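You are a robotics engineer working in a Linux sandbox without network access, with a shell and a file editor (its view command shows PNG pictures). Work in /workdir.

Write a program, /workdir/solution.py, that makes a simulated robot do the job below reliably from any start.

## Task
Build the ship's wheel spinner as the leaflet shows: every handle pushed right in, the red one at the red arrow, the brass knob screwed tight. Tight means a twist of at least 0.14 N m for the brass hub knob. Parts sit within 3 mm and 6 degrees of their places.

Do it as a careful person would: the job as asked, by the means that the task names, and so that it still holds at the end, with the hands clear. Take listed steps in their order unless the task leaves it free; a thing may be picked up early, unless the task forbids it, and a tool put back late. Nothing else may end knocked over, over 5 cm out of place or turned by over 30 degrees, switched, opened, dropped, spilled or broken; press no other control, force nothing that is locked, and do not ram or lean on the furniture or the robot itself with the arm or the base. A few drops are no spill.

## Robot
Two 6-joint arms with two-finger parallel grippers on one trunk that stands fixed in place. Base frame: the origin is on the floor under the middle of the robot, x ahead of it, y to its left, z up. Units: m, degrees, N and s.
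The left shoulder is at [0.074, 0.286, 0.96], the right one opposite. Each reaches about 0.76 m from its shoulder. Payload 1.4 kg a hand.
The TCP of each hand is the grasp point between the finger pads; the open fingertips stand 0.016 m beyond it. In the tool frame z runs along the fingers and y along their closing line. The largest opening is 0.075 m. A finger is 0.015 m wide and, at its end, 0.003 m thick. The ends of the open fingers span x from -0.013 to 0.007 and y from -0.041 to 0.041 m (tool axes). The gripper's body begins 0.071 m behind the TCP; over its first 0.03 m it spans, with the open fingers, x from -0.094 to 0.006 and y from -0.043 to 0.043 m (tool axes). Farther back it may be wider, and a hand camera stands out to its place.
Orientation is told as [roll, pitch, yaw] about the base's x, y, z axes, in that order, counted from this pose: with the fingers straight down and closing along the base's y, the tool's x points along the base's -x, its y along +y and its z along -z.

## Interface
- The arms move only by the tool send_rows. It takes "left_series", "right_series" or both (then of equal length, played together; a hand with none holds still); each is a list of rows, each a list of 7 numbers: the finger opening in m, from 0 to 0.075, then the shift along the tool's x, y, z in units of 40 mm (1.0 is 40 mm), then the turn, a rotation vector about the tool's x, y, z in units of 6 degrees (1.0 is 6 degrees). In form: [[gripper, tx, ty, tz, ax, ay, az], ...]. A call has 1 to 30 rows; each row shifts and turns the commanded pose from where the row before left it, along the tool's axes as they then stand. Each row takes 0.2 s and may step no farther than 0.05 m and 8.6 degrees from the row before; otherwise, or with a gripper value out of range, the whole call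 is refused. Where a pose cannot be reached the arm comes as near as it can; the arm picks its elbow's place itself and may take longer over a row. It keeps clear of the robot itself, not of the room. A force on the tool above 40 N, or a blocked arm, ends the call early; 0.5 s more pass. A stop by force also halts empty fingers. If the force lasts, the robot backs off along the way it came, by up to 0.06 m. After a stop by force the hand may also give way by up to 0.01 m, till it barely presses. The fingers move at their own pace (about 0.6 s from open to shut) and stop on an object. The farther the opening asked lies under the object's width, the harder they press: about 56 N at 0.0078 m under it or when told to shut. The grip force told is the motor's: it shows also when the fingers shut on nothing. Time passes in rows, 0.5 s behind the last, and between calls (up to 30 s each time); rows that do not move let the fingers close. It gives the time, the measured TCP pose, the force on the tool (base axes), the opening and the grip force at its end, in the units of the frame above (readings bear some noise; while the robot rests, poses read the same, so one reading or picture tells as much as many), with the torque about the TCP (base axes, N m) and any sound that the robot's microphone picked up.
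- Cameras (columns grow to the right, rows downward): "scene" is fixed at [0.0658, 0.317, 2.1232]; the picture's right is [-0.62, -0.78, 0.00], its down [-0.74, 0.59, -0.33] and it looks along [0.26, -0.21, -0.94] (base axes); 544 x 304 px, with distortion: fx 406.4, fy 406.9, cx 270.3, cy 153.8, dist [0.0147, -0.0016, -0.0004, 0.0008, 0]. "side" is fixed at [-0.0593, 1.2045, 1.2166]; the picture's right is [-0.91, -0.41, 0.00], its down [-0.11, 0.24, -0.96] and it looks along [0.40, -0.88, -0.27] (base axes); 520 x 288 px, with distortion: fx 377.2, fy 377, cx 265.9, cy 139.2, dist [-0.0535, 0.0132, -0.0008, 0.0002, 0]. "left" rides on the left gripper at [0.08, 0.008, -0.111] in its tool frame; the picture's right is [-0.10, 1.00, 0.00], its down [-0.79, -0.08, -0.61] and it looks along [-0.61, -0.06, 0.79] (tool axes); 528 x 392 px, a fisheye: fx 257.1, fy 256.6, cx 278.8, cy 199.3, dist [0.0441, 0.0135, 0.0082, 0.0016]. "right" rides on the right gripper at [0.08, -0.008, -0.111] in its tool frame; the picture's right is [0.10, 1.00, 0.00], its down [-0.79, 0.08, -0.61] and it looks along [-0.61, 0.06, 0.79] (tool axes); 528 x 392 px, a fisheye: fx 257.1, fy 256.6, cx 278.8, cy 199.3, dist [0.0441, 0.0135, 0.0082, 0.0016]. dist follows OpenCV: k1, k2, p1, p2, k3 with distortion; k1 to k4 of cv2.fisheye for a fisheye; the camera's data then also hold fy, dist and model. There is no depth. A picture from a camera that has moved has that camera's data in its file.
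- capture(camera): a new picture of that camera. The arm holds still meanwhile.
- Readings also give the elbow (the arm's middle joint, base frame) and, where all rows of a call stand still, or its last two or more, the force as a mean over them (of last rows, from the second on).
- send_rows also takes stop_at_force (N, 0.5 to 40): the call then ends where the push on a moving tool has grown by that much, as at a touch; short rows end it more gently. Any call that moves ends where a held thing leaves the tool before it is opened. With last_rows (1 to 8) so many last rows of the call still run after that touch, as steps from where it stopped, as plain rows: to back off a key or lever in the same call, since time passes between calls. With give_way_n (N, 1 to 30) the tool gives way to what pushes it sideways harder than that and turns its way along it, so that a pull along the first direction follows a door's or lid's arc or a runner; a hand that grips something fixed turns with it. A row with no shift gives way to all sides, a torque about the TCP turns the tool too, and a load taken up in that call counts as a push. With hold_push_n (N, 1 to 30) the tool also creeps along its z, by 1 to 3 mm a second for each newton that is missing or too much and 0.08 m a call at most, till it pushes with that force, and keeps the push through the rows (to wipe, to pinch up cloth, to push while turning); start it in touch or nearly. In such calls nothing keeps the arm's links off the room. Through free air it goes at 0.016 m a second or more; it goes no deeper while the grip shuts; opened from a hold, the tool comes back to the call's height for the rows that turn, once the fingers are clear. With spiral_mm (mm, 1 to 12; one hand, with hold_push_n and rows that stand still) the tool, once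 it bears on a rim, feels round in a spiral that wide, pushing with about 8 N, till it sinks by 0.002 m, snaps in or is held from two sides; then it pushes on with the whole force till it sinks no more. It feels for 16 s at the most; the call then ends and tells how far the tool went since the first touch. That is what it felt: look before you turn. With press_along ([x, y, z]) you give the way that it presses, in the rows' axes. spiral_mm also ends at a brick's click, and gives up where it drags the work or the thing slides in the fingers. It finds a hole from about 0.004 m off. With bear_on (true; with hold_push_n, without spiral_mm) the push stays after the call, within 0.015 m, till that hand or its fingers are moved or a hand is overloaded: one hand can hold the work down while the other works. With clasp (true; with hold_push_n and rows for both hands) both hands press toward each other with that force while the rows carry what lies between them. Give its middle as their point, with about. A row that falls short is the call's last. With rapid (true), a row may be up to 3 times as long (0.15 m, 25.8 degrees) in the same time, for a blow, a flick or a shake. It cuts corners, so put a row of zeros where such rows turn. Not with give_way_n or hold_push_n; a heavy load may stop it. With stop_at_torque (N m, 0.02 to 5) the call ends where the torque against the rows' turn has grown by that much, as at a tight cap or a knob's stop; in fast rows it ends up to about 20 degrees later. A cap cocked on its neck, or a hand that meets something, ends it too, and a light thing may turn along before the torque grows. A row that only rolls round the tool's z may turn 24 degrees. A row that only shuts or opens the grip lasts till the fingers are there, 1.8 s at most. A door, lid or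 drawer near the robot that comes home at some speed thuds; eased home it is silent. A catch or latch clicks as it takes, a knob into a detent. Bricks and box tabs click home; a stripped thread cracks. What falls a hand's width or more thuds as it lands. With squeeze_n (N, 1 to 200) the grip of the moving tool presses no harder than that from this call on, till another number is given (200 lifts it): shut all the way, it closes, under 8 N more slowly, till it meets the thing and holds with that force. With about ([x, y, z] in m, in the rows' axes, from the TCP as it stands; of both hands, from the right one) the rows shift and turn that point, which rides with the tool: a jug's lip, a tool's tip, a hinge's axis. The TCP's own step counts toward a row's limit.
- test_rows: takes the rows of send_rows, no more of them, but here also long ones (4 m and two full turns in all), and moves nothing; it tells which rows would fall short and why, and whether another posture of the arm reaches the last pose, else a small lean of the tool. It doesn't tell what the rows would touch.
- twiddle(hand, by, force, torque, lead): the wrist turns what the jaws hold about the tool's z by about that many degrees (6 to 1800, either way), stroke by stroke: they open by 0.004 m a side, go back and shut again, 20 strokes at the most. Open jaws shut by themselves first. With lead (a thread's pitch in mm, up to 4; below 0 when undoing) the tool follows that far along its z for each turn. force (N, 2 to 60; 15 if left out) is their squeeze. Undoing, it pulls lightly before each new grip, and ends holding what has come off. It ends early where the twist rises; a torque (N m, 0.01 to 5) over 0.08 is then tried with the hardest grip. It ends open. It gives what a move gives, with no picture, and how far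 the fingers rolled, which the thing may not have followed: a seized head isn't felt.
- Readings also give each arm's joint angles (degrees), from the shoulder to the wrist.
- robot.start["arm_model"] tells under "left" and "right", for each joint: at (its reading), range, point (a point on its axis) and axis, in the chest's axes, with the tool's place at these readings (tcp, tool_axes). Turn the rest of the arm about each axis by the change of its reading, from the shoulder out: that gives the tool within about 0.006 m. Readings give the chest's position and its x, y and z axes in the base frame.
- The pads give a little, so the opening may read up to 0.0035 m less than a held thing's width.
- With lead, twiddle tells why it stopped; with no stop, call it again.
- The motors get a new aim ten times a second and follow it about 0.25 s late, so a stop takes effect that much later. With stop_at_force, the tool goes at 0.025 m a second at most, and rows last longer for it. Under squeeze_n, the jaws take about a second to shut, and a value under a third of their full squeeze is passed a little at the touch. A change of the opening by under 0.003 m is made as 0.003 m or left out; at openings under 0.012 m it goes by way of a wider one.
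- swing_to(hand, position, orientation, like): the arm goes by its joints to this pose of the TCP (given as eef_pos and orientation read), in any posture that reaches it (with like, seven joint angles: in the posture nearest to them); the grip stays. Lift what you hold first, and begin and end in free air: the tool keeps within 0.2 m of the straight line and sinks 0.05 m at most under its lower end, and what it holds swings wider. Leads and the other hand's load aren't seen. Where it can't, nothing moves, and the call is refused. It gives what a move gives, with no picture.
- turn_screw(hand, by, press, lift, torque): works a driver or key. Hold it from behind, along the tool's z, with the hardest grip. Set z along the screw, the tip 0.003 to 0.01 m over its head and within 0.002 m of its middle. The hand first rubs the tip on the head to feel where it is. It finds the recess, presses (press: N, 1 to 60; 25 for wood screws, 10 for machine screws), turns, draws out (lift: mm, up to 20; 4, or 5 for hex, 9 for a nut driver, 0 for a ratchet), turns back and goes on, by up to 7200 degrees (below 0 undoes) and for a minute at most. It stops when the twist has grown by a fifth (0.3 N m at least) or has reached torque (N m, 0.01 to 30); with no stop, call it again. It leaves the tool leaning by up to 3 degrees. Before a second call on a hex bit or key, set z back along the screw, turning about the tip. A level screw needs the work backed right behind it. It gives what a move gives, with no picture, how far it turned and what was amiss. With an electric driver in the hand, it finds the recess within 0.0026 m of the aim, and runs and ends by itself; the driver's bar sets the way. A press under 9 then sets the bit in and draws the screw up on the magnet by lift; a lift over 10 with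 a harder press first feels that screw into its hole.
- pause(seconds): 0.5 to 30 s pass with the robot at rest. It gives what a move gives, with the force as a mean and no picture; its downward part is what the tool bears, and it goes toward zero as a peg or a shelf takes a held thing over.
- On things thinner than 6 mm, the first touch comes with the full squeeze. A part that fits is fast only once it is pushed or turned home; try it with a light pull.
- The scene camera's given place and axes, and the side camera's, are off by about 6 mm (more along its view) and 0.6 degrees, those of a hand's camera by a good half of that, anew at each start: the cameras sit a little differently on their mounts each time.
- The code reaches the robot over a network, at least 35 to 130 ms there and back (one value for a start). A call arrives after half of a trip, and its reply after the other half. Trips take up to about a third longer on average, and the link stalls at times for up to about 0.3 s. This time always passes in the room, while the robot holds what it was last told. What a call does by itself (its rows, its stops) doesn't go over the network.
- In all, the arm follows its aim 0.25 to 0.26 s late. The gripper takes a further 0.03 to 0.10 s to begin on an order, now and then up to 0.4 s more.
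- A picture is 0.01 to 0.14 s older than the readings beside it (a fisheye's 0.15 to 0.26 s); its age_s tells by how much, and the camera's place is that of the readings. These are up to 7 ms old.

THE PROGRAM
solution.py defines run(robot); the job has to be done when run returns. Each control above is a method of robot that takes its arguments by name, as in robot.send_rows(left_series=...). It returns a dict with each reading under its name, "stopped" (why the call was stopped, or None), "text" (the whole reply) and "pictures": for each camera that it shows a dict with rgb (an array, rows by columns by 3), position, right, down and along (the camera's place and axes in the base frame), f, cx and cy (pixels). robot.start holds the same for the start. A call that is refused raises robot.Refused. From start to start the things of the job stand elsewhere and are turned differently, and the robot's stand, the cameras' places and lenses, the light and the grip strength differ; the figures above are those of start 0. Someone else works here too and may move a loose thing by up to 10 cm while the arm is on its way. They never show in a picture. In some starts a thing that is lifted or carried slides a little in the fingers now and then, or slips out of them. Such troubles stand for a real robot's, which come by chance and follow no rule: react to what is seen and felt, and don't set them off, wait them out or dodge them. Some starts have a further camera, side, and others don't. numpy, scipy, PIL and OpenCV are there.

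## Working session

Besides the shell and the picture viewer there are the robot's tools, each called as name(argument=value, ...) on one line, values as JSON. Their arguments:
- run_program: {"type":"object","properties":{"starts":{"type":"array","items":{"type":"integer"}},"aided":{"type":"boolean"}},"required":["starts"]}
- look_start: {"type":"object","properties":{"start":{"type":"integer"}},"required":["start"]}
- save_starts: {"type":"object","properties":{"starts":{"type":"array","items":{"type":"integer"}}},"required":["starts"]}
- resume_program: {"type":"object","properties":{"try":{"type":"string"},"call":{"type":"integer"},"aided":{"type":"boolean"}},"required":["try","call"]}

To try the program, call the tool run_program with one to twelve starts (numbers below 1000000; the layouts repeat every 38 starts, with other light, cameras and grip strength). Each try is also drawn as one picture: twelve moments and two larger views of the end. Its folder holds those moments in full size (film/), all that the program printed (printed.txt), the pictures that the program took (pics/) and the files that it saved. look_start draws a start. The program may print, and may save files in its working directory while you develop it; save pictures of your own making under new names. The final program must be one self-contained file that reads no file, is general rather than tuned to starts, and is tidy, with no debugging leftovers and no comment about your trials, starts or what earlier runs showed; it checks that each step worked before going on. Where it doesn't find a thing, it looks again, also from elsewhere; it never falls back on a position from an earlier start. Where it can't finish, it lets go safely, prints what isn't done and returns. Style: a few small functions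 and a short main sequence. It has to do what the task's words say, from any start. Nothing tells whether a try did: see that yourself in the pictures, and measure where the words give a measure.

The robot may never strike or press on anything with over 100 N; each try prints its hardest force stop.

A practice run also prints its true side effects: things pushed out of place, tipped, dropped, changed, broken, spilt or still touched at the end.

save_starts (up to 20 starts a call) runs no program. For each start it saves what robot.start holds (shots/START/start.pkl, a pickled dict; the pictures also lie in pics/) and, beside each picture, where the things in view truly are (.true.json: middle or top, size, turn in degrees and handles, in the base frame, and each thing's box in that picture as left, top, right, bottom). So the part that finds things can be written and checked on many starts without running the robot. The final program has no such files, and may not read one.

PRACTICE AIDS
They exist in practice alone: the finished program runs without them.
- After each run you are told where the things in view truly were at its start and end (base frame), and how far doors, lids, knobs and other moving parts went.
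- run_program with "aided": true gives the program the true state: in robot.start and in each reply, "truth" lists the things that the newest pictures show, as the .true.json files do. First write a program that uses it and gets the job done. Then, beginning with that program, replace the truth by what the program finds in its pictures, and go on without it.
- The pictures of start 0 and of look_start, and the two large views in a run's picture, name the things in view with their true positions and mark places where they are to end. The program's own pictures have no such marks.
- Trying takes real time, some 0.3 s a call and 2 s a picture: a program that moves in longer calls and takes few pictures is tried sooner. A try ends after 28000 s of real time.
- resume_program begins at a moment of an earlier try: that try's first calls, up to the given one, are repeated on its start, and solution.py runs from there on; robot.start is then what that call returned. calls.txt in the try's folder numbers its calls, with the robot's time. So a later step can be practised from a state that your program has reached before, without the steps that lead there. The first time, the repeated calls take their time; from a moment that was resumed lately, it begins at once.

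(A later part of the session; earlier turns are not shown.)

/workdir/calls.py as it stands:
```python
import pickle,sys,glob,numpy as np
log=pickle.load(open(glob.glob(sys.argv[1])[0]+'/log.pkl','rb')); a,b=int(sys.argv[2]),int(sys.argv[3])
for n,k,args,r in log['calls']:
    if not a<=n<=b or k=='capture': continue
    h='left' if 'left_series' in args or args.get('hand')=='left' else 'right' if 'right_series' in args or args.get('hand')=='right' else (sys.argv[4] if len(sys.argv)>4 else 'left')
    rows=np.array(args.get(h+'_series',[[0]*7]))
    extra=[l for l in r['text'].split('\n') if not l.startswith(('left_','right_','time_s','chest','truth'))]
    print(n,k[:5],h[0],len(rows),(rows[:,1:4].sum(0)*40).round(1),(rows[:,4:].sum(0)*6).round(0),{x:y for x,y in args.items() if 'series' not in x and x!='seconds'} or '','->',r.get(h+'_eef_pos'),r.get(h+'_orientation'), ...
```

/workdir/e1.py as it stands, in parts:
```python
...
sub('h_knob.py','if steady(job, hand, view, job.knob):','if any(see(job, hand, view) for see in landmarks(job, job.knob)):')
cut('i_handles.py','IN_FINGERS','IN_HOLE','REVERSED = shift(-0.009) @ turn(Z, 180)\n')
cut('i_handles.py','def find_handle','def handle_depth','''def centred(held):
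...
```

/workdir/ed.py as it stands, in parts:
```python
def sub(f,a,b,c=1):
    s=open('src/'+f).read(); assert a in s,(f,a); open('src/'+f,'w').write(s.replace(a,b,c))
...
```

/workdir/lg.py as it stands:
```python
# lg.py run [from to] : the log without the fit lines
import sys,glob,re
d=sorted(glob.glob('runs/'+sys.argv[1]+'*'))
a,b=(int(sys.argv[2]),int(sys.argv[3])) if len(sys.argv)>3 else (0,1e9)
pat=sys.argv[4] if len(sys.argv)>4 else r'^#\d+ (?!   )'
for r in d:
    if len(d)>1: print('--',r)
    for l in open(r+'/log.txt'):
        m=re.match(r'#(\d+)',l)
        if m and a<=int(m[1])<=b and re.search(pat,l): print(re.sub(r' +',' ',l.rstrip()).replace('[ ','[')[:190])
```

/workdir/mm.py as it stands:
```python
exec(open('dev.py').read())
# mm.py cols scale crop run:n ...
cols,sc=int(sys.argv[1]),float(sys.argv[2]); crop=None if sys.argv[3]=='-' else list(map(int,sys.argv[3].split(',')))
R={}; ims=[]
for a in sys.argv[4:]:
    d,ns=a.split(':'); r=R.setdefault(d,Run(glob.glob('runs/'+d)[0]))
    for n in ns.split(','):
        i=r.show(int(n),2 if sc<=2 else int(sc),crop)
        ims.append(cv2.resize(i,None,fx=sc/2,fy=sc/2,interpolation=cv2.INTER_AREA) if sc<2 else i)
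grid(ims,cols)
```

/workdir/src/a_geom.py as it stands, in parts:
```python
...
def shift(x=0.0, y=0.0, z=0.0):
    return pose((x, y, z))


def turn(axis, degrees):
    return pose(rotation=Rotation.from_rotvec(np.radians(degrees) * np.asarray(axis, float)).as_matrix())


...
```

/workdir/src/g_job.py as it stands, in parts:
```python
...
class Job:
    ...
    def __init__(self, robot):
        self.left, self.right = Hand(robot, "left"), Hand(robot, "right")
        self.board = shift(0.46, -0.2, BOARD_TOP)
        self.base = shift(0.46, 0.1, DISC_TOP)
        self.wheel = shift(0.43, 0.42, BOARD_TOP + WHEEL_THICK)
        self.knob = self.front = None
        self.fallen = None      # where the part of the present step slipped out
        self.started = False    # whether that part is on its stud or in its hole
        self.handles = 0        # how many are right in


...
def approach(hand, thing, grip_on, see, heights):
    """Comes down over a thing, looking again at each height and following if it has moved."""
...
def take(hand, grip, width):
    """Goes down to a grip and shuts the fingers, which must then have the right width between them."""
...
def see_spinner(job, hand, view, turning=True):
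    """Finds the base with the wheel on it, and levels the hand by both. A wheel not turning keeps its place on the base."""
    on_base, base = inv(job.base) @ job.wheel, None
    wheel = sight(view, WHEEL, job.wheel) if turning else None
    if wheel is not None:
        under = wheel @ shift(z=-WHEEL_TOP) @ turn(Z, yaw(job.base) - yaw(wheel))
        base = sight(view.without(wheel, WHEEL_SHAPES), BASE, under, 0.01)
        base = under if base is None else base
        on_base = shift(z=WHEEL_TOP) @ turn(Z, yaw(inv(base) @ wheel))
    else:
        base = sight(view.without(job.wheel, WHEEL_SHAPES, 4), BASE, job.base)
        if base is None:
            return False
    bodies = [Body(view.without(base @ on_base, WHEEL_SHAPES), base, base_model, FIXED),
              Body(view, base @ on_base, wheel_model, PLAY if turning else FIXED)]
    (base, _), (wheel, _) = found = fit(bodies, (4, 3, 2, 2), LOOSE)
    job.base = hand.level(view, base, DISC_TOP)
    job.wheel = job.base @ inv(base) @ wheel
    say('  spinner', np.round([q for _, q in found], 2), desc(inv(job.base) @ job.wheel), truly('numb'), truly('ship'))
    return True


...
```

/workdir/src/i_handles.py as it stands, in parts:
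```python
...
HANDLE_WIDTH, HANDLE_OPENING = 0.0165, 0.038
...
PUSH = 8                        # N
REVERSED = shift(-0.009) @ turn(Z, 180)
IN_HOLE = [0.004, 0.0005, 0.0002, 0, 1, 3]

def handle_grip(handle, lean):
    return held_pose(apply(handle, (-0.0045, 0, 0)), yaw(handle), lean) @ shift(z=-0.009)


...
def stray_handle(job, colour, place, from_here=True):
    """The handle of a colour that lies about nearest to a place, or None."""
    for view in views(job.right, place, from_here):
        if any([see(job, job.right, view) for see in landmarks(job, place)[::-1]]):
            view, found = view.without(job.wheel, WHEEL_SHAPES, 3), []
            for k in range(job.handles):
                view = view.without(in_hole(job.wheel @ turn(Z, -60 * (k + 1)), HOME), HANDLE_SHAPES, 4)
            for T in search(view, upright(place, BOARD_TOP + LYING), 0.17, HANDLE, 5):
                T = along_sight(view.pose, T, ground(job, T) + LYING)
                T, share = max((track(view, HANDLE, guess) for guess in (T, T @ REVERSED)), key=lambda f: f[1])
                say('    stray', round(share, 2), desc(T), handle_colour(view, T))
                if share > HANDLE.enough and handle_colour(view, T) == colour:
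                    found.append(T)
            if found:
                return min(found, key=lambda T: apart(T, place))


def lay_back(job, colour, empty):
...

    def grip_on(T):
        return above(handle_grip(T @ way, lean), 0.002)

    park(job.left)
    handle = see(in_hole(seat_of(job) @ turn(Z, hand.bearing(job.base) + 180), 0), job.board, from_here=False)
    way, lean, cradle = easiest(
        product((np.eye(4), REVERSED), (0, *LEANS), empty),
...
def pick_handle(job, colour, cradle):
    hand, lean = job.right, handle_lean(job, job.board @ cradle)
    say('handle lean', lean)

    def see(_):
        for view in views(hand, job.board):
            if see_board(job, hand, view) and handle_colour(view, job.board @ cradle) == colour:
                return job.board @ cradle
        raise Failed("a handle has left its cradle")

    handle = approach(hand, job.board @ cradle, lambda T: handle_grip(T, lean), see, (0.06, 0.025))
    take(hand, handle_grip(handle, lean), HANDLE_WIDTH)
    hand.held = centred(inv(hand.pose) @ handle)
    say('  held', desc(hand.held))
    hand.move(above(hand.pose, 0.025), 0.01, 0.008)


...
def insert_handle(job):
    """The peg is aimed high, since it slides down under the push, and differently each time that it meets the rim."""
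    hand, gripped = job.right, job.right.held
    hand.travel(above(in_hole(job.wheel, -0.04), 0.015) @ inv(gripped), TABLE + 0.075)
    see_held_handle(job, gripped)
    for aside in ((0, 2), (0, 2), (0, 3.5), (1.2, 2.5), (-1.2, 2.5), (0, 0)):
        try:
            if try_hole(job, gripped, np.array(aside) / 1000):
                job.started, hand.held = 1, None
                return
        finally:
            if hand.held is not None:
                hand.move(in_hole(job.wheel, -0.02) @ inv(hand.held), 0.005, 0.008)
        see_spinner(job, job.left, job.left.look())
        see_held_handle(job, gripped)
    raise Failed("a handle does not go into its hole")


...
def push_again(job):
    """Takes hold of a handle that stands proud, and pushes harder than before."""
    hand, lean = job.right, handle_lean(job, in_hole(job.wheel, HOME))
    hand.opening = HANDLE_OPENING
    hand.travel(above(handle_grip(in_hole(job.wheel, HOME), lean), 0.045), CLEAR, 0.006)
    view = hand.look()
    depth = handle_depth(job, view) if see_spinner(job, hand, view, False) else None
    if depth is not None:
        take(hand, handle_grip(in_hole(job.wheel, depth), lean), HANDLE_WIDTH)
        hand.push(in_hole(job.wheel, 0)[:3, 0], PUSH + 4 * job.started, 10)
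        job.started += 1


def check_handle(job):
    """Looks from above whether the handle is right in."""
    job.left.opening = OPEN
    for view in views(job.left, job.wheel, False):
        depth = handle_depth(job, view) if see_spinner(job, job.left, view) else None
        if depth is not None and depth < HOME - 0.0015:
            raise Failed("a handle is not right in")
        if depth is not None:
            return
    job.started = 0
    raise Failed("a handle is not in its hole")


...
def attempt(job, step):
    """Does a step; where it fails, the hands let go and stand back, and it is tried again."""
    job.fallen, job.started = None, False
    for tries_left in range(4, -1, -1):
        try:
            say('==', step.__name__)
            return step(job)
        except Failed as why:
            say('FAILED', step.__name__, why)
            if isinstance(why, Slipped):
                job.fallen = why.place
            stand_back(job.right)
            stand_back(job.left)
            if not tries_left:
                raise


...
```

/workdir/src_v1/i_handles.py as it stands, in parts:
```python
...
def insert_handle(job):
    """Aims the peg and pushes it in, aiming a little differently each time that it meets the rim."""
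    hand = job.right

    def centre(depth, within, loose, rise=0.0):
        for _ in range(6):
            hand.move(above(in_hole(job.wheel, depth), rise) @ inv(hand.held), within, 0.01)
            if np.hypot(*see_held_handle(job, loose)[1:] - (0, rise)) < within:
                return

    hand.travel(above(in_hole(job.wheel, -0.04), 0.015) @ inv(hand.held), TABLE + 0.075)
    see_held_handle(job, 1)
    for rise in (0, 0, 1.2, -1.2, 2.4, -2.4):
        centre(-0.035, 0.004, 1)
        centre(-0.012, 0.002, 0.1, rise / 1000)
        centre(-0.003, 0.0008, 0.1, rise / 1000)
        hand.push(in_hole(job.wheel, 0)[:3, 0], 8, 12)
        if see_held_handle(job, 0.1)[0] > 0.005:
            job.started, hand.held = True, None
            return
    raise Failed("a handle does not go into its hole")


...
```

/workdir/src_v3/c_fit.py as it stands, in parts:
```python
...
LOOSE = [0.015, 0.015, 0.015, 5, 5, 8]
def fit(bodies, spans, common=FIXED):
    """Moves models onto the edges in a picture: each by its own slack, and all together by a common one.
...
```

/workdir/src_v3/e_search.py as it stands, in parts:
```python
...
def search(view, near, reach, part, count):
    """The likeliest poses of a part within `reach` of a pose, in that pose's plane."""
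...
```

```bash
cd /workdir; cat > /tmp/e.py <<'EOF'
from ed import *
sub('i_handles.py','REVERSED = shift(-0.009) @ turn(Z, 180)\n','REVERSED = turn(Z, 180)\n')
sub('i_handles.py','(-0.0045, 0, 0)','(-0.0025, 0, 0)')
sub('i_handles.py','for guess in (T, T @ REVERSED))','for guess in (T, T @ shift(-0.012) @ REVERSED))')
sub('i_handles.py','''    handle = approach(hand, job.board @ cradle, lambda T: handle_grip(T, lean), see, (0.06, 0.025))
    take(hand, handle_grip(handle, lean), HANDLE_WIDTH)
''','''    def grip_on(T):
        return handle_grip(T @ shift(0.0012 * min(job.failures, 2)), lean)

    handle = approach(hand, job.board @ cradle, grip_on, see, (0.06, 0.025))
    take(hand, grip_on(handle), HANDLE_WIDTH)
''')
sub('i_handles.py','''    job.fallen, job.started = None, False
    for tries_left in range(4, -1, -1):
        try:''','''    job.fallen, job.started, job.failures = None, False, 0
    while True:
        try:''')
sub('i_handles.py','''            if not tries_left:
                raise''','''            job.failures += 1
            if job.failures == 6:
                raise''')
sub('i_handles.py','''PUSH + 4 * job.started, 10)
        job.started += 1
''','''PUSH + 4 * job.failures, 10)
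''')
sub('i_handles.py','job.started, hand.held = 1, None','job.started, hand.held = True, None')
sub('i_handles.py','job.started = 0','job.started = False')
sub('g_job.py','''        self.handles = 0 ''','''        self.failures = 0       # of the present step
        self.handles = 0 ''')
sub('g_job.py','(base, _), (wheel, _) = found = fit(bodies, (4, 3, 2, 2), LOOSE)','(base, _), (wheel, _) = fit(bodies, (4, 3, 2, 2), LOOSE)')
sub('g_job.py',"np.round([q for _, q in found], 2), ","")
EOF
PYTHONPATH=. python3 /tmp/e.py; ./build.sh
```

```text
1546 solution.py
```

run_program(starts=[76,82,111,91,129,110,86,83,109,102,90,79], aided=true)

```text
start 76: the program ran to its end; ended at 975 s after 662 calls; force stops 0; side effects: none; picture: runs/031_start76/film.png
truly, at the start (base frame, m): numbered spinner base middle [0.515, 0.097, 0.797], turned -84.0 degrees; ship wheel middle [0.475, 0.397, 0.78], turned -86.0 degrees; wheel handle middle [0.432, -0.152, 0.788], turned 172.0 degrees; wheel handle middle [0.432, -0.277, 0.788], turned 172.0 degrees; wheel handle middle [0.49, -0.152, 0.788], turned 172.0 degrees; red wheel handle middle [0.49, -0.277, 0.788], turned 172.0 degrees; wheel handle middle [0.548, -0.152, 0.788], turned 172.0 degrees; wheel handle middle [0.548, -0.277, 0.788], turned 172.0 degrees; brass hub knob middle [0.625, -0.181, 0.781], turned -116.0 degrees; side plate middle [0.48, -0.64, 0.77], turned -90.0 degrees; handle board middle [0.512, -0.215, 0.773], turned -90.0 degrees
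truly, at the end (base frame, m): numbered spinner base middle [0.529, 0.103, 0.797], turned -85.0 degrees; ship wheel middle [0.529, 0.103, 0.811], turned -85.0 degrees; wheel handle middle [0.612, 0.161, 0.81], turned -69.0 degrees; wheel handle middle [0.437, 0.145, 0.81], turned 55.0 degrees; wheel handle middle [0.621, 0.06, 0.81], turned -129.0 degrees; red wheel handle middle [0.538, 0.001, 0.81], turned 16.0 degrees; wheel handle middle [0.521, 0.205, 0.81], turned -10.0 degrees; wheel handle middle [0.447, 0.044, 0.81], turned 111.0 degrees; brass hub knob middle [0.529, 0.103, 0.836], turned -33.0 degrees; handle board middle [0.512, -0.215, 0.773], turned -90.0 degrees; wheel board middle [0.499, 0.446, 0.771], turned -89.0 degrees; side plate middle [0.48, -0.64, 0.77], turned -90.0 degrees; striped menu card middle [0.727, -0.354, 0.799], turned -121.0 degrees
calls 662 cpu 76 robot time 974.8

start 82: the program ran to its end; ended at 1178 s after 755 calls; force stops 0; side effects: none; picture: runs/031_start82/film.png
truly, at the start (base frame, m): numbered spinner base middle [0.546, 0.034, 0.797], turned -179.0 degrees; ship wheel middle [0.49, 0.29, 0.78], turned -3.0 degrees; wheel handle middle [0.417, -0.186, 0.788], turned 177.0 degrees; wheel handle middle [0.427, -0.311, 0.788], turned 177.0 degrees; wheel handle middle [0.474, -0.182, 0.788], turned 177.0 degrees; red wheel handle middle [0.485, -0.306, 0.788], turned 177.0 degrees; wheel handle middle [0.532, -0.177, 0.788], turned 177.0 degrees; wheel handle middle [0.543, -0.301, 0.788], turned 177.0 degrees; brass hub knob middle [0.587, -0.191, 0.781], turned 95.0 degrees; side plate middle [0.48, -0.69, 0.77], turned -90.0 degrees; handle board middle [0.502, -0.243, 0.773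], turned -85.0 degrees
truly, at the end (base frame, m): numbered spinner base middle [0.539, 0.05, 0.797], turned 172.0 degrees; ship wheel middle [0.539, 0.05, 0.811], turned -82.0 degrees; wheel handle middle [0.619, 0.112, 0.81], turned -66.0 degrees; wheel handle middle [0.445, 0.086, 0.81], turned 58.0 degrees; wheel handle middle [0.632, 0.012, 0.81], turned -124.0 degrees; red wheel handle middle [0.553, -0.05, 0.81], turned 21.0 degrees; wheel handle middle [0.524, 0.15, 0.81], turned -4.0 degrees; wheel handle middle [0.459, -0.013, 0.81], turned 116.0 degrees; brass hub knob middle [0.539, 0.05, 0.836], turned 167.0 degrees; handle board middle [0.501, -0.243, 0.773], turned -85.0 degrees; wheel board middle [0.5, 0.382, 0.771], turned -89.0 degrees; striped menu card middle [0.727, -0.404, 0.799], turned -121.0 degrees
calls 755 cpu 103 robot time 1177.9

start 111: the program ran to its end; ended at 996 s after 691 calls; force stops 0; side effects: none; picture: runs/031_start111/film.png
truly, at the start (base frame, m): numbered spinner base middle [0.518, 0.183, 0.797], turned -96.0 degrees; ship wheel middle [0.494, 0.539, 0.78], turned 60.0 degrees; wheel handle middle [0.427, -0.062, 0.788], turned 172.0 degrees; wheel handle middle [0.427, -0.187, 0.788], turned 172.0 degrees; wheel handle middle [0.485, -0.062, 0.788], turned 172.0 degrees; red wheel handle middle [0.485, -0.187, 0.788], turned 172.0 degrees; wheel handle middle [0.543, -0.062, 0.788], turned 172.0 degrees; wheel handle middle [0.543, -0.187, 0.788], turned 172.0 degrees; brass hub knob middle [0.595, -0.096, 0.781], turned -90.0 degrees; handle board middle [0.507, -0.126, 0.773], turned -90.0 degrees
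truly, at the end (base frame, m): numbered spinner base middle [0.526, 0.2, 0.797], turned -104.0 degrees; ship wheel middle [0.526, 0.2, 0.811], turned -77.0 degrees; wheel handle middle [0.6, 0.269, 0.81], turned 144.0 degrees; wheel handle middle [0.429, 0.229, 0.81], turned 61.0 degrees; wheel handle middle [0.623, 0.17, 0.81], turned 84.0 degrees; red wheel handle middle [0.549, 0.101, 0.81], turned -180.0 degrees; wheel handle middle [0.503, 0.298, 0.81], turned 1.0 degrees; wheel handle middle [0.453, 0.131, 0.81], turned 124.0 degrees; brass hub knob middle [0.526, 0.2, 0.836], turned 1.0 degrees; handle board middle [0.506, -0.126, 0.773], turned -90.0 degrees; side plate middle [0.48, -0.54, 0.77], turned -90.0 degrees; wheel board middle [0.494, 0.539, 0.771], turned -90.0 degrees; striped menu card middle [0.727, -0.254, 0.799], turned -121.0 degrees; wrapped lifebuoy biscuit middle [0.744, -0.387, 0.831], turned -119.0 degrees
calls 691 cpu 78 robot time 995.7

start 91: the program ran to its end; ended at 1223 s after 814 calls; force stops 1, the hardest at 50 N; side effects: none; picture: runs/031_start91/film.png
truly, at the start (base frame, m): numbered spinner base middle [0.513, 0.004, 0.797], turned -81.0 degrees; ship wheel middle [0.433, 0.298, 0.78], turned 25.0 degrees; wheel handle middle [0.418, -0.245, 0.788], turned 172.0 degrees; wheel handle middle [0.417, -0.37, 0.788], turned 172.0 degrees; wheel handle middle [0.476, -0.245, 0.788], turned 172.0 degrees; red wheel handle middle [0.475, -0.37, 0.788], turned 172.0 degrees; wheel handle middle [0.534, -0.245, 0.788], turned 172.0 degrees; wheel handle middle [0.533, -0.37, 0.788], turned 172.0 degrees; brass hub knob middle [0.586, -0.279, 0.781], turned -90.0 degrees; handle board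 middle [0.498, -0.308, 0.773], turned -90.0 degrees
truly, at the end (base frame, m): numbered spinner base middle [0.513, 0.008, 0.797], turned -82.0 degrees; ship wheel middle [0.513, 0.009, 0.811], turned -85.0 degrees; wheel handle middle [0.596, 0.067, 0.81], turned -67.0 degrees; wheel handle middle [0.421, 0.05, 0.81], turned 54.0 degrees; wheel handle middle [0.605, -0.034, 0.81], turned -127.0 degrees; red wheel handle middle [0.521, -0.092, 0.81], turned 171.0 degrees; wheel handle middle [0.504, 0.109, 0.81], turned -8.0 degrees; wheel handle middle [0.431, -0.05, 0.81], turned 114.0 degrees; brass hub knob middle [0.513, 0.008, 0.836], turned -19.0 degrees; handle board middle [0.497, -0.308, 0.773], turned -90.0 degrees; wheel board middle [0.5, 0.362, 0.771], turned -92.0 degrees; striped menu card middle [0.727, -0.404, 0.799], turned -121.0 degrees
calls 814 cpu 104 robot time 1223.0

start 129: the program ran to its end; ended at 965 s after 663 calls; force stops 0; side effects: none; picture: runs/031_start129/film.png
truly, at the start (base frame, m): numbered spinner base middle [0.513, 0.004, 0.797], turned -81.0 degrees; ship wheel middle [0.433, 0.298, 0.78], turned 25.0 degrees; wheel handle middle [0.418, -0.245, 0.788], turned 172.0 degrees; wheel handle middle [0.417, -0.37, 0.788], turned 172.0 degrees; wheel handle middle [0.476, -0.245, 0.788], turned 172.0 degrees; red wheel handle middle [0.475, -0.37, 0.788], turned 172.0 degrees; wheel handle middle [0.534, -0.245, 0.788], turned 172.0 degrees; wheel handle middle [0.533, -0.37, 0.788], turned 172.0 degrees; brass hub knob middle [0.586, -0.279, 0.781], turned -90.0 degrees; handle board middle [0.498, -0.308, 0.773], turned -90.0 degrees
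truly, at the end (base frame, m): numbered spinner base middle [0.516, 0.006, 0.797], turned -81.0 degrees; ship wheel middle [0.516, 0.006, 0.811], turned -85.0 degrees; wheel handle middle [0.599, 0.064, 0.81], turned -65.0 degrees; wheel handle middle [0.426, 0.05, 0.81], turned -105.0 degrees; wheel handle middle [0.608, -0.038, 0.81], turned 76.0 degrees; red wheel handle middle [0.525, -0.095, 0.81], turned 173.0 degrees; wheel handle middle [0.509, 0.107, 0.81], turned -162.0 degrees; wheel handle middle [0.433, -0.052, 0.81], turned 113.0 degrees; brass hub knob middle [0.516, 0.006, 0.836], turned 6.0 degrees; handle board middle [0.497, -0.308, 0.773], turned -90.0 degrees; wheel board middle [0.5, 0.362, 0.771], turned -92.0 degrees; striped menu card middle [0.727, -0.404, 0.799], turned -121.0 degrees
calls 663 cpu 79 robot time 965.1

start 110: the program ran to its end; ended at 878 s after 627 calls; force stops 0; side effects: none; picture: runs/031_start110/film.png
truly, at the start (base frame, m): numbered spinner base middle [0.519, 0.057, 0.797], turned -99.0 degrees; ship wheel middle [0.444, 0.421, 0.78], turned -63.0 degrees; wheel handle middle [0.417, -0.179, 0.788], turned 178.0 degrees; wheel handle middle [0.431, -0.304, 0.788], turned 178.0 degrees; wheel handle middle [0.475, -0.173, 0.788], turned 178.0 degrees; red wheel handle middle [0.489, -0.298, 0.788], turned 178.0 degrees; wheel handle middle [0.533, -0.167, 0.788], turned 178.0 degrees; wheel handle middle [0.546, -0.291, 0.788], turned 178.0 degrees; brass hub knob middle [0.588, -0.194, 0.781], turned -84.0 degrees; side plate middle [0.48, -0.64, 0.77], turned -90.0 degrees; handle board middle [0.504, -0.234, 0.773], turned -84.0 degrees
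truly, at the end (base frame, m): numbered spinner base middle [0.523, 0.059, 0.797], turned -99.0 degrees; ship wheel middle [0.523, 0.059, 0.811], turned -82.0 degrees; wheel handle middle [0.603, 0.122, 0.81], turned -63.0 degrees; wheel handle middle [0.43, 0.097, 0.81], turned -97.0 degrees; wheel handle middle [0.618, 0.021, 0.81], turned -125.0 degrees; red wheel handle middle [0.539, -0.041, 0.81], turned 178.0 degrees; wheel handle middle [0.509, 0.159, 0.81], turned -4.0 degrees; wheel handle middle [0.444, -0.004, 0.81], turned 116.0 degrees; brass hub knob middle [0.523, 0.059, 0.836], turned 14.0 degrees; handle board middle [0.502, -0.234, 0.773], turned -84.0 degrees; wheel board middle [0.487, 0.394, 0.771], turned -91.0 degrees; side plate middle [0.48, -0.64, 0.77], turned -90.0 degrees; striped menu card middle [0.727, -0.354, 0.799], turned -121.0 degrees
calls 627 cpu 68 robot time 878.4

start 86: the program ran to its end; ended at 911 s after 653 calls; force stops 0; side effects: none; picture: runs/031_start86/film.png
truly, at the start (base frame, m): numbered spinner base middle [0.538, 0.197, 0.797], turned -92.0 degrees; ship wheel middle [0.494, 0.567, 0.78], turned 3.0 degrees; wheel handle middle [0.422, -0.048, 0.788], turned 170.0 degrees; wheel handle middle [0.417, -0.173, 0.788], turned 170.0 degrees; wheel handle middle [0.479, -0.05, 0.788], turned 170.0 degrees; red wheel handle middle [0.475, -0.175, 0.788], turned 170.0 degrees; wheel handle middle [0.537, -0.052, 0.788], turned 170.0 degrees; wheel handle middle [0.533, -0.177, 0.788], turned 170.0 degrees; brass hub knob middle [0.588, -0.087, 0.781], turned -92.0 degrees; side plate middle [0.48, -0.54, 0.77], turned -90.0 degrees; handle board middle [0.499, -0.114, 0.773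], turned -92.0 degrees
truly, at the end (base frame, m): numbered spinner base middle [0.544, 0.206, 0.797], turned -98.0 degrees; ship wheel middle [0.544, 0.206, 0.811], turned -71.0 degrees; wheel handle middle [0.611, 0.282, 0.81], turned 151.0 degrees; wheel handle middle [0.445, 0.224, 0.81], turned 69.0 degrees; wheel handle middle [0.643, 0.186, 0.81], turned 90.0 degrees; red wheel handle middle [0.578, 0.11, 0.81], turned -171.0 degrees; wheel handle middle [0.512, 0.301, 0.81], turned -151.0 degrees; wheel handle middle [0.478, 0.129, 0.81], turned 118.0 degrees; brass hub knob middle [0.544, 0.206, 0.836], turned 3.0 degrees; handle board middle [0.499, -0.114, 0.773], turned -92.0 degrees; wheel board middle [0.499, 0.512, 0.771], turned -93.0 degrees; side plate middle [0.48, -0.54, 0.77], turned -90.0 degrees; striped menu card middle [0.727, -0.254, 0.799], turned -121.0 degrees
calls 653 cpu 72 robot time 910.6

start 83: the program ran to its end; ended at 955 s after 681 calls; force stops 0; side effects: none; picture: runs/031_start83/film.png
truly, at the start (base frame, m): numbered spinner base middle [0.491, 0.169, 0.797], turned -87.0 degrees; ship wheel middle [0.443, 0.462, 0.78], turned 170.0 degrees; wheel handle middle [0.437, -0.123, 0.788], turned 172.0 degrees; wheel handle middle [0.436, -0.248, 0.788], turned 172.0 degrees; wheel handle middle [0.495, -0.123, 0.788], turned 172.0 degrees; red wheel handle middle [0.494, -0.248, 0.788], turned 172.0 degrees; wheel handle middle [0.553, -0.123, 0.788], turned 172.0 degrees; wheel handle middle [0.552, -0.248, 0.788], turned 172.0 degrees; brass hub knob middle [0.605, -0.157, 0.781], turned -90.0 degrees; side plate middle [0.48, -0.59, 0.77], turned -90.0 degrees; handle board middle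 [0.517, -0.187, 0.773], turned -90.0 degrees
truly, at the end (base frame, m): numbered spinner base middle [0.5, 0.192, 0.797], turned -97.0 degrees; ship wheel middle [0.5, 0.192, 0.811], turned -69.0 degrees; wheel handle middle [0.563, 0.271, 0.81], turned -50.0 degrees; wheel handle middle [0.4, 0.207, 0.81], turned 71.0 degrees; wheel handle middle [0.6, 0.177, 0.81], turned -109.0 degrees; red wheel handle middle [0.535, 0.097, 0.81], turned 32.0 degrees; wheel handle middle [0.463, 0.286, 0.81], turned 4.0 degrees; wheel handle middle [0.437, 0.113, 0.81], turned 125.0 degrees; brass hub knob middle [0.5, 0.192, 0.836], turned 1.0 degrees; handle board middle [0.516, -0.187, 0.773], turned -90.0 degrees; wheel board middle [0.496, 0.485, 0.771], turned -88.0 degrees; side plate middle [0.48, -0.59, 0.77], turned -90.0 degrees; striped menu card middle [0.727, -0.304, 0.799], turned -121.0 degrees
calls 681 cpu 81 robot time 954.7

start 109: the program ran to its end; ended at 894 s after 603 calls; force stops 0; side effects: none; picture: runs/031_start109/film.png
truly, at the start (base frame, m): numbered spinner base middle [0.507, 0.186, 0.797], turned 79.0 degrees; ship wheel middle [0.465, 0.521, 0.78], turned -90.0 degrees; wheel handle middle [0.426, -0.059, 0.788], turned 174.0 degrees; wheel handle middle [0.431, -0.184, 0.788], turned 174.0 degrees; wheel handle middle [0.484, -0.056, 0.788], turned 174.0 degrees; red wheel handle middle [0.489, -0.181, 0.788], turned 174.0 degrees; wheel handle middle [0.542, -0.054, 0.788], turned 174.0 degrees; wheel handle middle [0.547, -0.179, 0.788], turned 174.0 degrees; brass hub knob middle [0.595, -0.085, 0.781], turned -88.0 degrees; side plate middle [0.48, -0.54, 0.77], turned -90.0 degrees; handle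 board middle [0.508, -0.119, 0.773], turned -88.0 degrees
truly, at the end (base frame, m): numbered spinner base middle [0.512, 0.191, 0.797], turned 79.0 degrees; ship wheel middle [0.512, 0.191, 0.811], turned -73.0 degrees; wheel handle middle [0.581, 0.265, 0.81], turned -56.0 degrees; wheel handle middle [0.413, 0.214, 0.81], turned 64.0 degrees; wheel handle middle [0.61, 0.169, 0.81], turned -114.0 degrees; red wheel handle middle [0.542, 0.095, 0.81], turned -173.0 degrees; wheel handle middle [0.482, 0.288, 0.81], turned 6.0 degrees; wheel handle middle [0.443, 0.117, 0.81], turned 125.0 degrees; brass hub knob middle [0.512, 0.191, 0.836], turned 7.0 degrees; handle board middle [0.507, -0.119, 0.773], turned -88.0 degrees; wheel board middle [0.5, 0.516, 0.771], turned -85.0 degrees; side plate middle [0.48, -0.54, 0.77], turned -90.0 degrees; striped menu card middle [0.727, -0.254, 0.799], turned -121.0 degrees
calls 603 cpu 72 robot time 893.7

start 102: the program ran to its end; ended at 914 s after 613 calls; force stops 0; side effects: none; picture: runs/031_start102/film.png
truly, at the start (base frame, m): numbered spinner base middle [0.396, 0.038, 0.797], turned -91.0 degrees; ship wheel middle [0.36, 0.334, 0.78], turned -22.0 degrees; wheel handle middle [0.329, -0.224, 0.788], turned 167.0 degrees; wheel handle middle [0.318, -0.348, 0.788], turned 167.0 degrees; wheel handle middle [0.387, -0.229, 0.788], turned 167.0 degrees; red wheel handle middle [0.375, -0.353, 0.788], turned 167.0 degrees; wheel handle middle [0.445, -0.234, 0.788], turned 167.0 degrees; wheel handle middle [0.433, -0.359, 0.788], turned 167.0 degrees; brass hub knob middle [0.484, -0.264, 0.781], turned -78.0 degrees; handle board middle [0.403, -0.294, 0.773],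 turned -95.0 degrees; spinner leaflet middle [0.67, 0.03, 0.893], turned -90.0 degrees; wheel board middle [0.398, 0.339, 0.771], turned -90.0 degrees; striped menu card middle [0.627, -0.404, 0.799], turned -121.0 degrees
truly, at the end (base frame, m): numbered spinner base middle [0.407, 0.049, 0.797], turned -102.0 degrees; ship wheel middle [0.407, 0.049, 0.811], turned -73.0 degrees; wheel handle middle [0.477, 0.123, 0.81], turned -56.0 degrees; wheel handle middle [0.379, 0.146, 0.81], turned -153.0 degrees; wheel handle middle [0.506, 0.025, 0.81], turned 88.0 degrees; red wheel handle middle [0.436, -0.048, 0.81], turned -177.0 degrees; wheel handle middle [0.309, 0.072, 0.81], turned 66.0 degrees; wheel handle middle [0.338, -0.024, 0.81], turned 125.0 degrees; brass hub knob middle [0.407, 0.049, 0.836], turned 18.0 degrees; wheel board middle [0.398, 0.339, 0.771], turned -90.0 degrees; handle board middle [0.403, -0.294, 0.773], turned -95.0 degrees; striped menu card middle [0.627, -0.404, 0.799], turned -121.0 degrees; striped menu card middle [0.644, 0.406, 0.802], turned -55.0 degrees; wrapped whale biscuit middle [0.669, 0.501, 0.831], turned -53.0 degrees; wrapped lifebuoy biscuit middle [0.644, -0.537, 0.831], turned -119.0 degrees; wrapped lifebuoy biscuit middle [0.666, 0.5, 0.813], turned -55.0 degrees
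calls 613 cpu 75 robot time 914.0

start 90: the program ran to its end; ended at 899 s after 594 calls; force stops 0; side effects: none; picture: runs/031_start90/film.png
truly, at the start (base frame, m): numbered spinner base middle [0.488, 0.138, 0.797], turned 153.0 degrees; ship wheel middle [0.47, 0.423, 0.78], turned 70.0 degrees; wheel handle middle [0.438, -0.121, 0.788], turned 172.0 degrees; wheel handle middle [0.438, -0.246, 0.788], turned 172.0 degrees; wheel handle middle [0.496, -0.122, 0.788], turned 172.0 degrees; red wheel handle middle [0.496, -0.247, 0.788], turned 172.0 degrees; wheel handle middle [0.554, -0.122, 0.788], turned 172.0 degrees; wheel handle middle [0.554, -0.247, 0.788], turned 172.0 degrees; brass hub knob middle [0.606, -0.155, 0.781], turned -90.0 degrees; side plate middle [0.48, -0.59, 0.77], turned -90.0 degrees; handle board middle [0.518, -0.185, 0.773], turned -90.0 degrees
truly, at the end (base frame, m): numbered spinner base middle [0.492, 0.143, 0.797], turned 148.0 degrees; ship wheel middle [0.492, 0.143, 0.811], turned -75.0 degrees; wheel handle middle [0.563, 0.216, 0.81], turned -55.0 degrees; wheel handle middle [0.395, 0.169, 0.81], turned 63.0 degrees; wheel handle middle [0.59, 0.118, 0.81], turned -117.0 degrees; red wheel handle middle [0.52, 0.046, 0.81], turned -175.0 degrees; wheel handle middle [0.465, 0.241, 0.81], turned 4.0 degrees; wheel handle middle [0.421, 0.072, 0.81], turned 121.0 degrees; brass hub knob middle [0.492, 0.143, 0.836], turned 0.0 degrees; handle board middle [0.518, -0.185, 0.773], turned -90.0 degrees; wheel board middle [0.512, 0.465, 0.771], turned -90.0 degrees; side plate middle [0.48, -0.59, 0.77], turned -90.0 degrees; striped menu card middle [0.727, -0.304, 0.799],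 turned -121.0 degrees
calls 594 cpu 64 robot time 898.6

start 79: the program ran to its end; ended at 892 s after 611 calls; force stops 0; side effects: none; picture: runs/031_start79/film.png
truly, at the start (base frame, m): numbered spinner base middle [0.371, 0.093, 0.797], turned 130.0 degrees; ship wheel middle [0.37, 0.449, 0.78], turned 156.0 degrees; wheel handle middle [0.332, -0.152, 0.788], turned 172.0 degrees; wheel handle middle [0.332, -0.277, 0.788], turned 172.0 degrees; wheel handle middle [0.39, -0.152, 0.788], turned 172.0 degrees; red wheel handle middle [0.39, -0.277, 0.788], turned 172.0 degrees; wheel handle middle [0.448, -0.152, 0.788], turned 172.0 degrees; wheel handle middle [0.448, -0.277, 0.788], turned 172.0 degrees; brass hub knob middle [0.515, -0.19, 0.781], turned 177.0 degrees; side plate middle [0.38, -0.64, 0.77], turned -90.0 degrees; handle board middle [0.412, -0.215, 0.773], turned -90.0 degrees; spinner leaflet middle [0.67, 0.08, 0.893], turned -90.0 degrees
truly, at the end (base frame, m): numbered spinner base middle [0.378, 0.108, 0.797], turned 127.0 degrees; ship wheel middle [0.378, 0.108, 0.811], turned -66.0 degrees; wheel handle middle [0.437, 0.19, 0.81], turned -47.0 degrees; wheel handle middle [0.277, 0.118, 0.81], turned 71.0 degrees; wheel handle middle [0.478, 0.096, 0.81], turned 94.0 degrees; red wheel handle middle [0.418, 0.015, 0.81], turned 34.0 degrees; wheel handle middle [0.338, 0.201, 0.81], turned -146.0 degrees; wheel handle middle [0.318, 0.026, 0.81], turned 128.0 degrees; brass hub knob middle [0.378, 0.108, 0.836], turned -85.0 degrees; handle board middle [0.411, -0.215, 0.773], turned -90.0 degrees; wheel board middle [0.412, 0.415, 0.771], turned -90.0 degrees; striped menu card middle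 [0.627, -0.354, 0.799], turned -121.0 degrees; striped menu card middle [0.644, 0.456, 0.802], turned -55.0 degrees; side plate middle [0.38, -0.64, 0.77], turned -90.0 degrees; wrapped lifebuoy biscuit middle [0.644, -0.487, 0.831], turned -119.0 degrees; wrapped lifebuoy biscuit middle [0.645, -0.486, 0.813], turned -122.0 degrees
calls 611 cpu 73 robot time 892.1
```

```bash
cd /workdir; cat > st.py <<'EOF'
import glob, re, sys
for d in sorted(glob.glob(f'runs/{sys.argv[1]}*')):
    L = open(d + '/log.txt').read().split('\n')
    g = lambda p: [l for l in L if re.search(p, l)]
    steps = g('== '); 
    print(d[9:], 'stud', len(g('hover')), 'seat', len(g('over seat')), 'strokes', len(g(' twist ')), 'pushes', len(g('pushed')),
          'depths', ' '.join(l.split()[3] for l in g(r'^#\d+   depth')), '|', '; '.join(l[:110] for l in g('FAILED|REFUSED|stopped: (?!.*torque)')))
EOF
python3 st.py 031
```

```text
start102 stud 1 seat 8 strokes 23 pushes 7 depths 15.9 15.8 15.8 15.7 15.8 16.0 | 
start109 stud 1 seat 5 strokes 23 pushes 6 depths 15.6 15.8 15.5 15.8 15.5 15.7 | 
start110 stud 2 seat 8 strokes 23 pushes 6 depths 15.5 15.4 15.3 15.4 15.2 15.3 | 
start111 stud 1 seat 5 strokes 23 pushes 6 depths 15.6 15.9 15.7 15.8 15.5 15.5 | #508 FAILED fit_handle the right hand missed its grip
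start129 stud 1 seat 9 strokes 29 pushes 7 depths 15.4 15.6 15.3 15.5 15.3 15.3 | 
start76 stud 1 seat 10 strokes 29 pushes 7 depths 15.3 15.7 14.7 14.6 15.6 15.3 | 
start79 stud 1 seat 5 strokes 23 pushes 6 depths 16.0 16.3 16.0 16.1 16.0 16.0 | #79   send_rows stopped: stopped in row 6 (left hand): the held thing left the tool; the commanded pose is now; #79 FAILED fit_knob a part slipped out of the fingers
start82 stud 2 seat 7 strokes 37 pushes 10 depths 15.0 15.5 15.4 15.4 15.3 15.1 | 
start83 stud 1 seat 7 strokes 23 pushes 8 depths 15.9 15.9 15.6 15.9 15.7 15.7 | 
start86 stud 1 seat 5 strokes 23 pushes 7 depths 15.6 15.9 15.8 15.8 15.6 15.5 | 
start90 stud 1 seat 4 strokes 23 pushes 6 depths 15.4 15.9 15.6 15.8 15.4 15.5 | 
start91 stud 4 seat 6 strokes 37 pushes 10 depths 15.5 15.8 15.2 15.5 15.4 15.6 | #24 FAILED mount_wheel the wheel is not to be seen in the hand; #27   send_rows stopped: stopped in row 1 (left hand): the force on the tool passed its limit at 50 N (the rea; #114   send_rows stopped: stopped in row 6 (left hand): the held thing left the tool; the commanded pose is no; #114 FAILED fit_knob a part slipped out of the fingers
```

```bash
cd /workdir; python3 lg.py 031_start111 495 512 '.' | cut -c1-150; python3 lg.py 031_start91 0 50 '.' | cut -c1-170; python3 calls.py runs/031_start91 18 32 left 100 | cut -c1-260
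```

```text
#498 handle board 1.0 [509.5 -124.9 768.4] tilt [0.6 -0.2] yaw 0.5
#501 handle board 0.92 [509.1 -125.4 769.2] tilt [-0. 0.] yaw 0.5
#506 take 0.0257 0.0035
#508 FAILED fit_handle the right hand missed its grip
#0 == survey
#3 handle board 0.98 [503.1 -301.9 768.5] tilt [0.9 -1. ] yaw 1.4
#7 base 1.0 [509.3 -1.1 777.4] tilt [-1.5 0.8] yaw 165.6
#7 == mount_wheel
#10 wheel 0.87 [434.9 299.1 788.6] tilt [0.4 -1.2] yaw 23.2
#10 grip [90, -1, 20] -13
#14 wheel 0.84 [433.4 297.2 790.9] tilt [0.4 0.5] yaw 22.8
#17 wheel 0.79 [433.4 297.1 791.5] tilt [0.1 0.1] yaw 22.8
#19 take 0.0217 0.0017
#24 wheel 0.18 [507.8 8.4 887.8] tilt [2.7 1.1] yaw -19.2
#24 FAILED mount_wheel the wheel is not to be seen in the hand
#27 send_rows stopped: stopped in row 1 (left hand): the force on the tool passed its limit at 50 N (the readings are from after the stop); the commanded pose is now the 
#31 == mount_wheel
#34 wheel 0.9 [427.9 293.9 790.3] tilt [-1. 0.1] yaw 15.7
#34 grip [90, -1, 25] -13
#38 wheel 0.86 [427.5 297.9 790.1] tilt [1. -0.3] yaw 15.8
#41 wheel 0.69 [426.6 295.2 791.2] tilt [0.2 0.2] yaw 15.2
#43 take 0.0215 0.0015
#49 wheel 0.75 [509.1 5.5 882.5] tilt [0.5 -0.1] yaw -14.0
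#49 base 1.0 [511.2 2.3 777.5] tilt [-0.4 0.6] yaw -14.6
#49 over seat [-3.2 2.5 59. ] tilt [0.9 -0.7] yaw -14.0 <numb 513 4 797 y-81 t0> <ship 510 6 869 y-13 t1>
18 send_ l 4 [11.2  0.9 26.8] [-0.  0.  0.]  -> [0.3978, 0.3641, 0.7893] [-0.4, -19.8, 23.1] [-0.1, 1.0, 2.0] [-0.07, 0.07, -0.02] 0.045 left joints allow a turn about the tool's z of: [130.0, -110.0]
19 send_ l 3 [0. 0. 0.] [-0.  0.  0.]  -> [0.3974, 0.3655, 0.7886] [-0.2, -19.7, 23.1] [-4.2, -0.7, 2.4] [0.09, -0.03, 0.07] 0.0217 left joints allow a turn about the tool's z of: [130.0, -110.0]
20 send_ l 5 [-11.8  -0.1 -33. ] [-0. -0. -0.]  -> [0.3963, 0.3652, 0.8218] [0.1, -19.2, 23.0] [0.8, 0.7, -5.4] [0.06, -0.03, -0.01] 0.0194 left joints allow a turn about the tool's z of: [130.0, -110.0]
21 send_ l 4 [-20.5   0.1 -59. ] [ 0. -0. -0.]  -> [0.3952, 0.3651, 0.8837] [0.1, -19.2, 23.1] [1.3, -0.3, -4.4] [0.09, -0.01, 0.0] 0.0194 left joints allow a turn about the tool's z of: [130.0, -110.0]
22 send_ l 16 [ -87.4 -292.7   36.6] [13. -1. 34.]  -> [0.5244, 0.0805, 0.8813] [0.5, -20.3, -12.9] [-10.4, 5.0, -3.5] [0.1, -0.08, 0.06] 0.0194 left joints allow a turn about the tool's z of: [130.0, -100.0]
23 pause l 1 [0 0 0] [0 0 0]  -> [0.5244, 0.0803, 0.8816] [0.5, -20.3, -12.9] [-7.3, 3.8, -3.4] [0.11, -0.11, 0.05] 0.0194 
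25 send_ l 16 [ 97.3 289.7 -37.9] [-12.   1. -34.]  -> [0.3984, 0.3671, 0.8802] [0.1, -19.0, 22.5] [0.7, -1.5, -2.6] [0.16, 0.03, 0.1] 0.0194 left joints allow a turn about the tool's z of: [130.0, -110.0]
26 send_ l 5 [30.1 -0.3 83.8] [ 0. -1. -1.]  -> [0.398, 0.3658, 0.7999] [-0.3, -19.4, 22.9] [-6.1, -0.4, 28.3] [-0.02, 0.15, -0.04] 0.0194 left joints allow a turn about the tool's z of: [130.0, -110.0]
27 send_ l 1 [2.8 0.8 8.3] [-0. -0. -0.]  -> [0.3989, 0.3665, 0.8029] [-0.3, -20.0, 23.0] [-4.7, -1.0, 17.1] [-0.14, 0.02, -0.02] 0.0195 left joints allow a turn about the tool's z of: [130.0, -110.0] stops so far: 1, the hardest at 50 N
28 send_ l 3 [ 0. -0.  0.] [-0.  0.  0.]  -> [0.3999, 0.3668, 0.8046] [-0.3, -20.2, 23.0] [-0.1, 0.7, -0.1] [-0.01, 0.0, 0.04] 0.0395 left joints allow a turn about the tool's z of: [130.0, -110.0] stops so far: 1, the hardest at 50 N
29 send_ l 4 [-15.5  -0.2 -42.2] [-0. -0. -0.]  -> [0.3968, 0.3656, 0.8417] [-0.2, -19.2, 22.9] [2.8, 1.1, -2.6] [0.0, -0.08, -0.01] 0.0395 left joints allow a turn about the tool's z of: [130.0, -110.0] stops so far: 1, the hardest at 50 N
30 send_ l 3 [-14.   -0.1 -40.2] [-0. -0. -0.]  -> [0.3971, 0.3655, 0.8838] [-0.2, -19.1, 23.0] [-2.5, -0.3, -2.5] [-0.01, -0.06, 0.0] 0.0395 left joints allow a turn about the tool's z of: [130.0, -110.0] stops so far: 1, the hardest at 50 N
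31 send_ l 7 [ 69.1 -46.1 -86.5] [ 6.  9. 22.]  -> [0.3197, 0.3008, 0.9501] [-0.4, -10.0, 0.4] [-3.4, 1.0, -2.6] [0.01, -0.07, 0.04] 0.0395 left joints allow a turn about the tool's z of: [120.0, -120.0] stops so far: 1, the hardest at 50 N
32 send_ l 6 [-110.3   -3.7   27. ] [0. 0. 1.]  -> [0.4331, 0.2953, 0.9439] [-0.8, -10.0, -0.6] [-7.1, 0.9, -2.7] [0.05, -0.03, 0.01] 0.0455 left joints allow a turn about the tool's z of: [120.0, -120.0] stops so far: 1, the hardest at 50 N
```

```bash
cd /workdir; python3 mm.py 2 1.4 - 031_start91:17,24 031_start111:501,504
```

```text
Traceback (most recent call last):
  File "/workdir/mm.py", line 8, in <module>
    i=r.show(int(n),2 if sc<=2 else int(sc),crop)
  File "<string>", line 80, in show
  File "<string>", line 68, in view
KeyError: 504
```

```bash
cd /workdir; python3 mm.py 2 1.4 - 031_start91:17,24 031_start111:498,501; python3 calls.py runs/031_start111 496 508 right 0 | cut -c1-140; python3 - <<'EOF'
import pickle
log=pickle.load(open('/workdir/runs/031_start91/log.pkl','rb'))
for n in log['notes'][2:7]:
    print(n['tag'],[(t['centre'],t['yaw'],t['tilt']) for t in n['truth'] if 'ship' in t['name']])
EOF
```

```text
496 send_ r 2 [18.1  0.1 24.2] [-0. -1. -0.]  -> [0.541, -0.0716, 0.8546] [1.0, -39.6, 90.4] [1.2, 1.0, 2.4] [-0.07, 0.08, -0.02] 0.0383 
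497 pause r 1 [0 0 0] [0 0 0]  -> [0.5409, -0.0715, 0.8545] [1.0, -39.6, 90.3] [0.3, 0.2, 2.2] [-0.08, 0.09, -0.04] 0.0383 
499 send_ r 2 [21.5 -4.3 27.3] [ 1. -1.  0.]  -> [0.5449, -0.0705, 0.8185] [0.8, -40.9, 90.4] [-11.0, -2.0, 0.4] [-0.07, -0.06, -0.01] 0.038
500 pause r 1 [0 0 0] [0 0 0]  -> [0.545, -0.0706, 0.8186] [0.8, -40.9, 90.4] [-7.7, -0.8, 0.8] [-0.05, -0.02, -0.03] 0.0383 
502 send_ r 3 [15.1  0.1 18.3] [0. 0. 0.]  -> [0.5446, -0.0689, 0.7971] [0.2, -41.0, 90.6] [0.2, 0.3, 2.6] [0.02, 0.03, 0.04] 0.0383 
503 send_ r 1 [ 2.4 -0.   0.9] [0. 0. 0.]  -> [0.5436, -0.0693, 0.7933] [0.3, -40.7, 90.3] [2.6, 0.4, 1.3] [0.03, 0.04, 0.02] 0.0383 
504 send_ r 1 [-0.4 -1.  -1.8] [-0.  0.  0.]  -> [0.5465, -0.0694, 0.7955] [0.5, -40.6, 90.0] [-11.3, -2.4, -0.1] [0.07, -0.07, 0.03] 0.0383
505 send_ r 1 [ 0.9  1.8 -0. ] [-0.  0. -0.]  -> [0.5431, -0.0708, 0.7922] [1.2, -40.3, 89.6] [7.9, 2.1, -1.1] [0.05, 0.05, 0.0] 0.0383 
506 send_ r 3 [-0.  0. -0.] [ 0.  0. -0.]  -> [0.5435, -0.0713, 0.7918] [0.9, -39.8, 89.9] [-0.3, -1.2, 0.3] [0.08, 0.12, 0.1] 0.0257 
507 send_ r 3 [-0. -0.  0.] [-0. -0.  0.]  -> [0.5448, -0.0713, 0.793] [0.7, -39.8, 90.0] [-3.0, 0.0, -1.1] [0.02, -0.03, 0.01] 0.0378 
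508 send_ r 4 [-28.8   0.4 -34.6] [ 0.  0. -0.]  -> [0.544, -0.0714, 0.8358] [0.8, -39.7, 90.0] [-1.8, 0.1, -2.5] [0.0, -0.08, -0.01] 0.0378
(10, 'left') [([0.433, 0.298, 0.78], 25.0, 0)]
(14, 'left') [([0.433, 0.298, 0.78], 25.0, 0)]
(17, 'left') [([0.433, 0.298, 0.78], 25.0, 0)]
(24, 'left') [([0.507, 0.008, 0.853], -18.0, 2)]
(34, 'left') [([0.427, 0.296, 0.78], 17.0, 0)]
```

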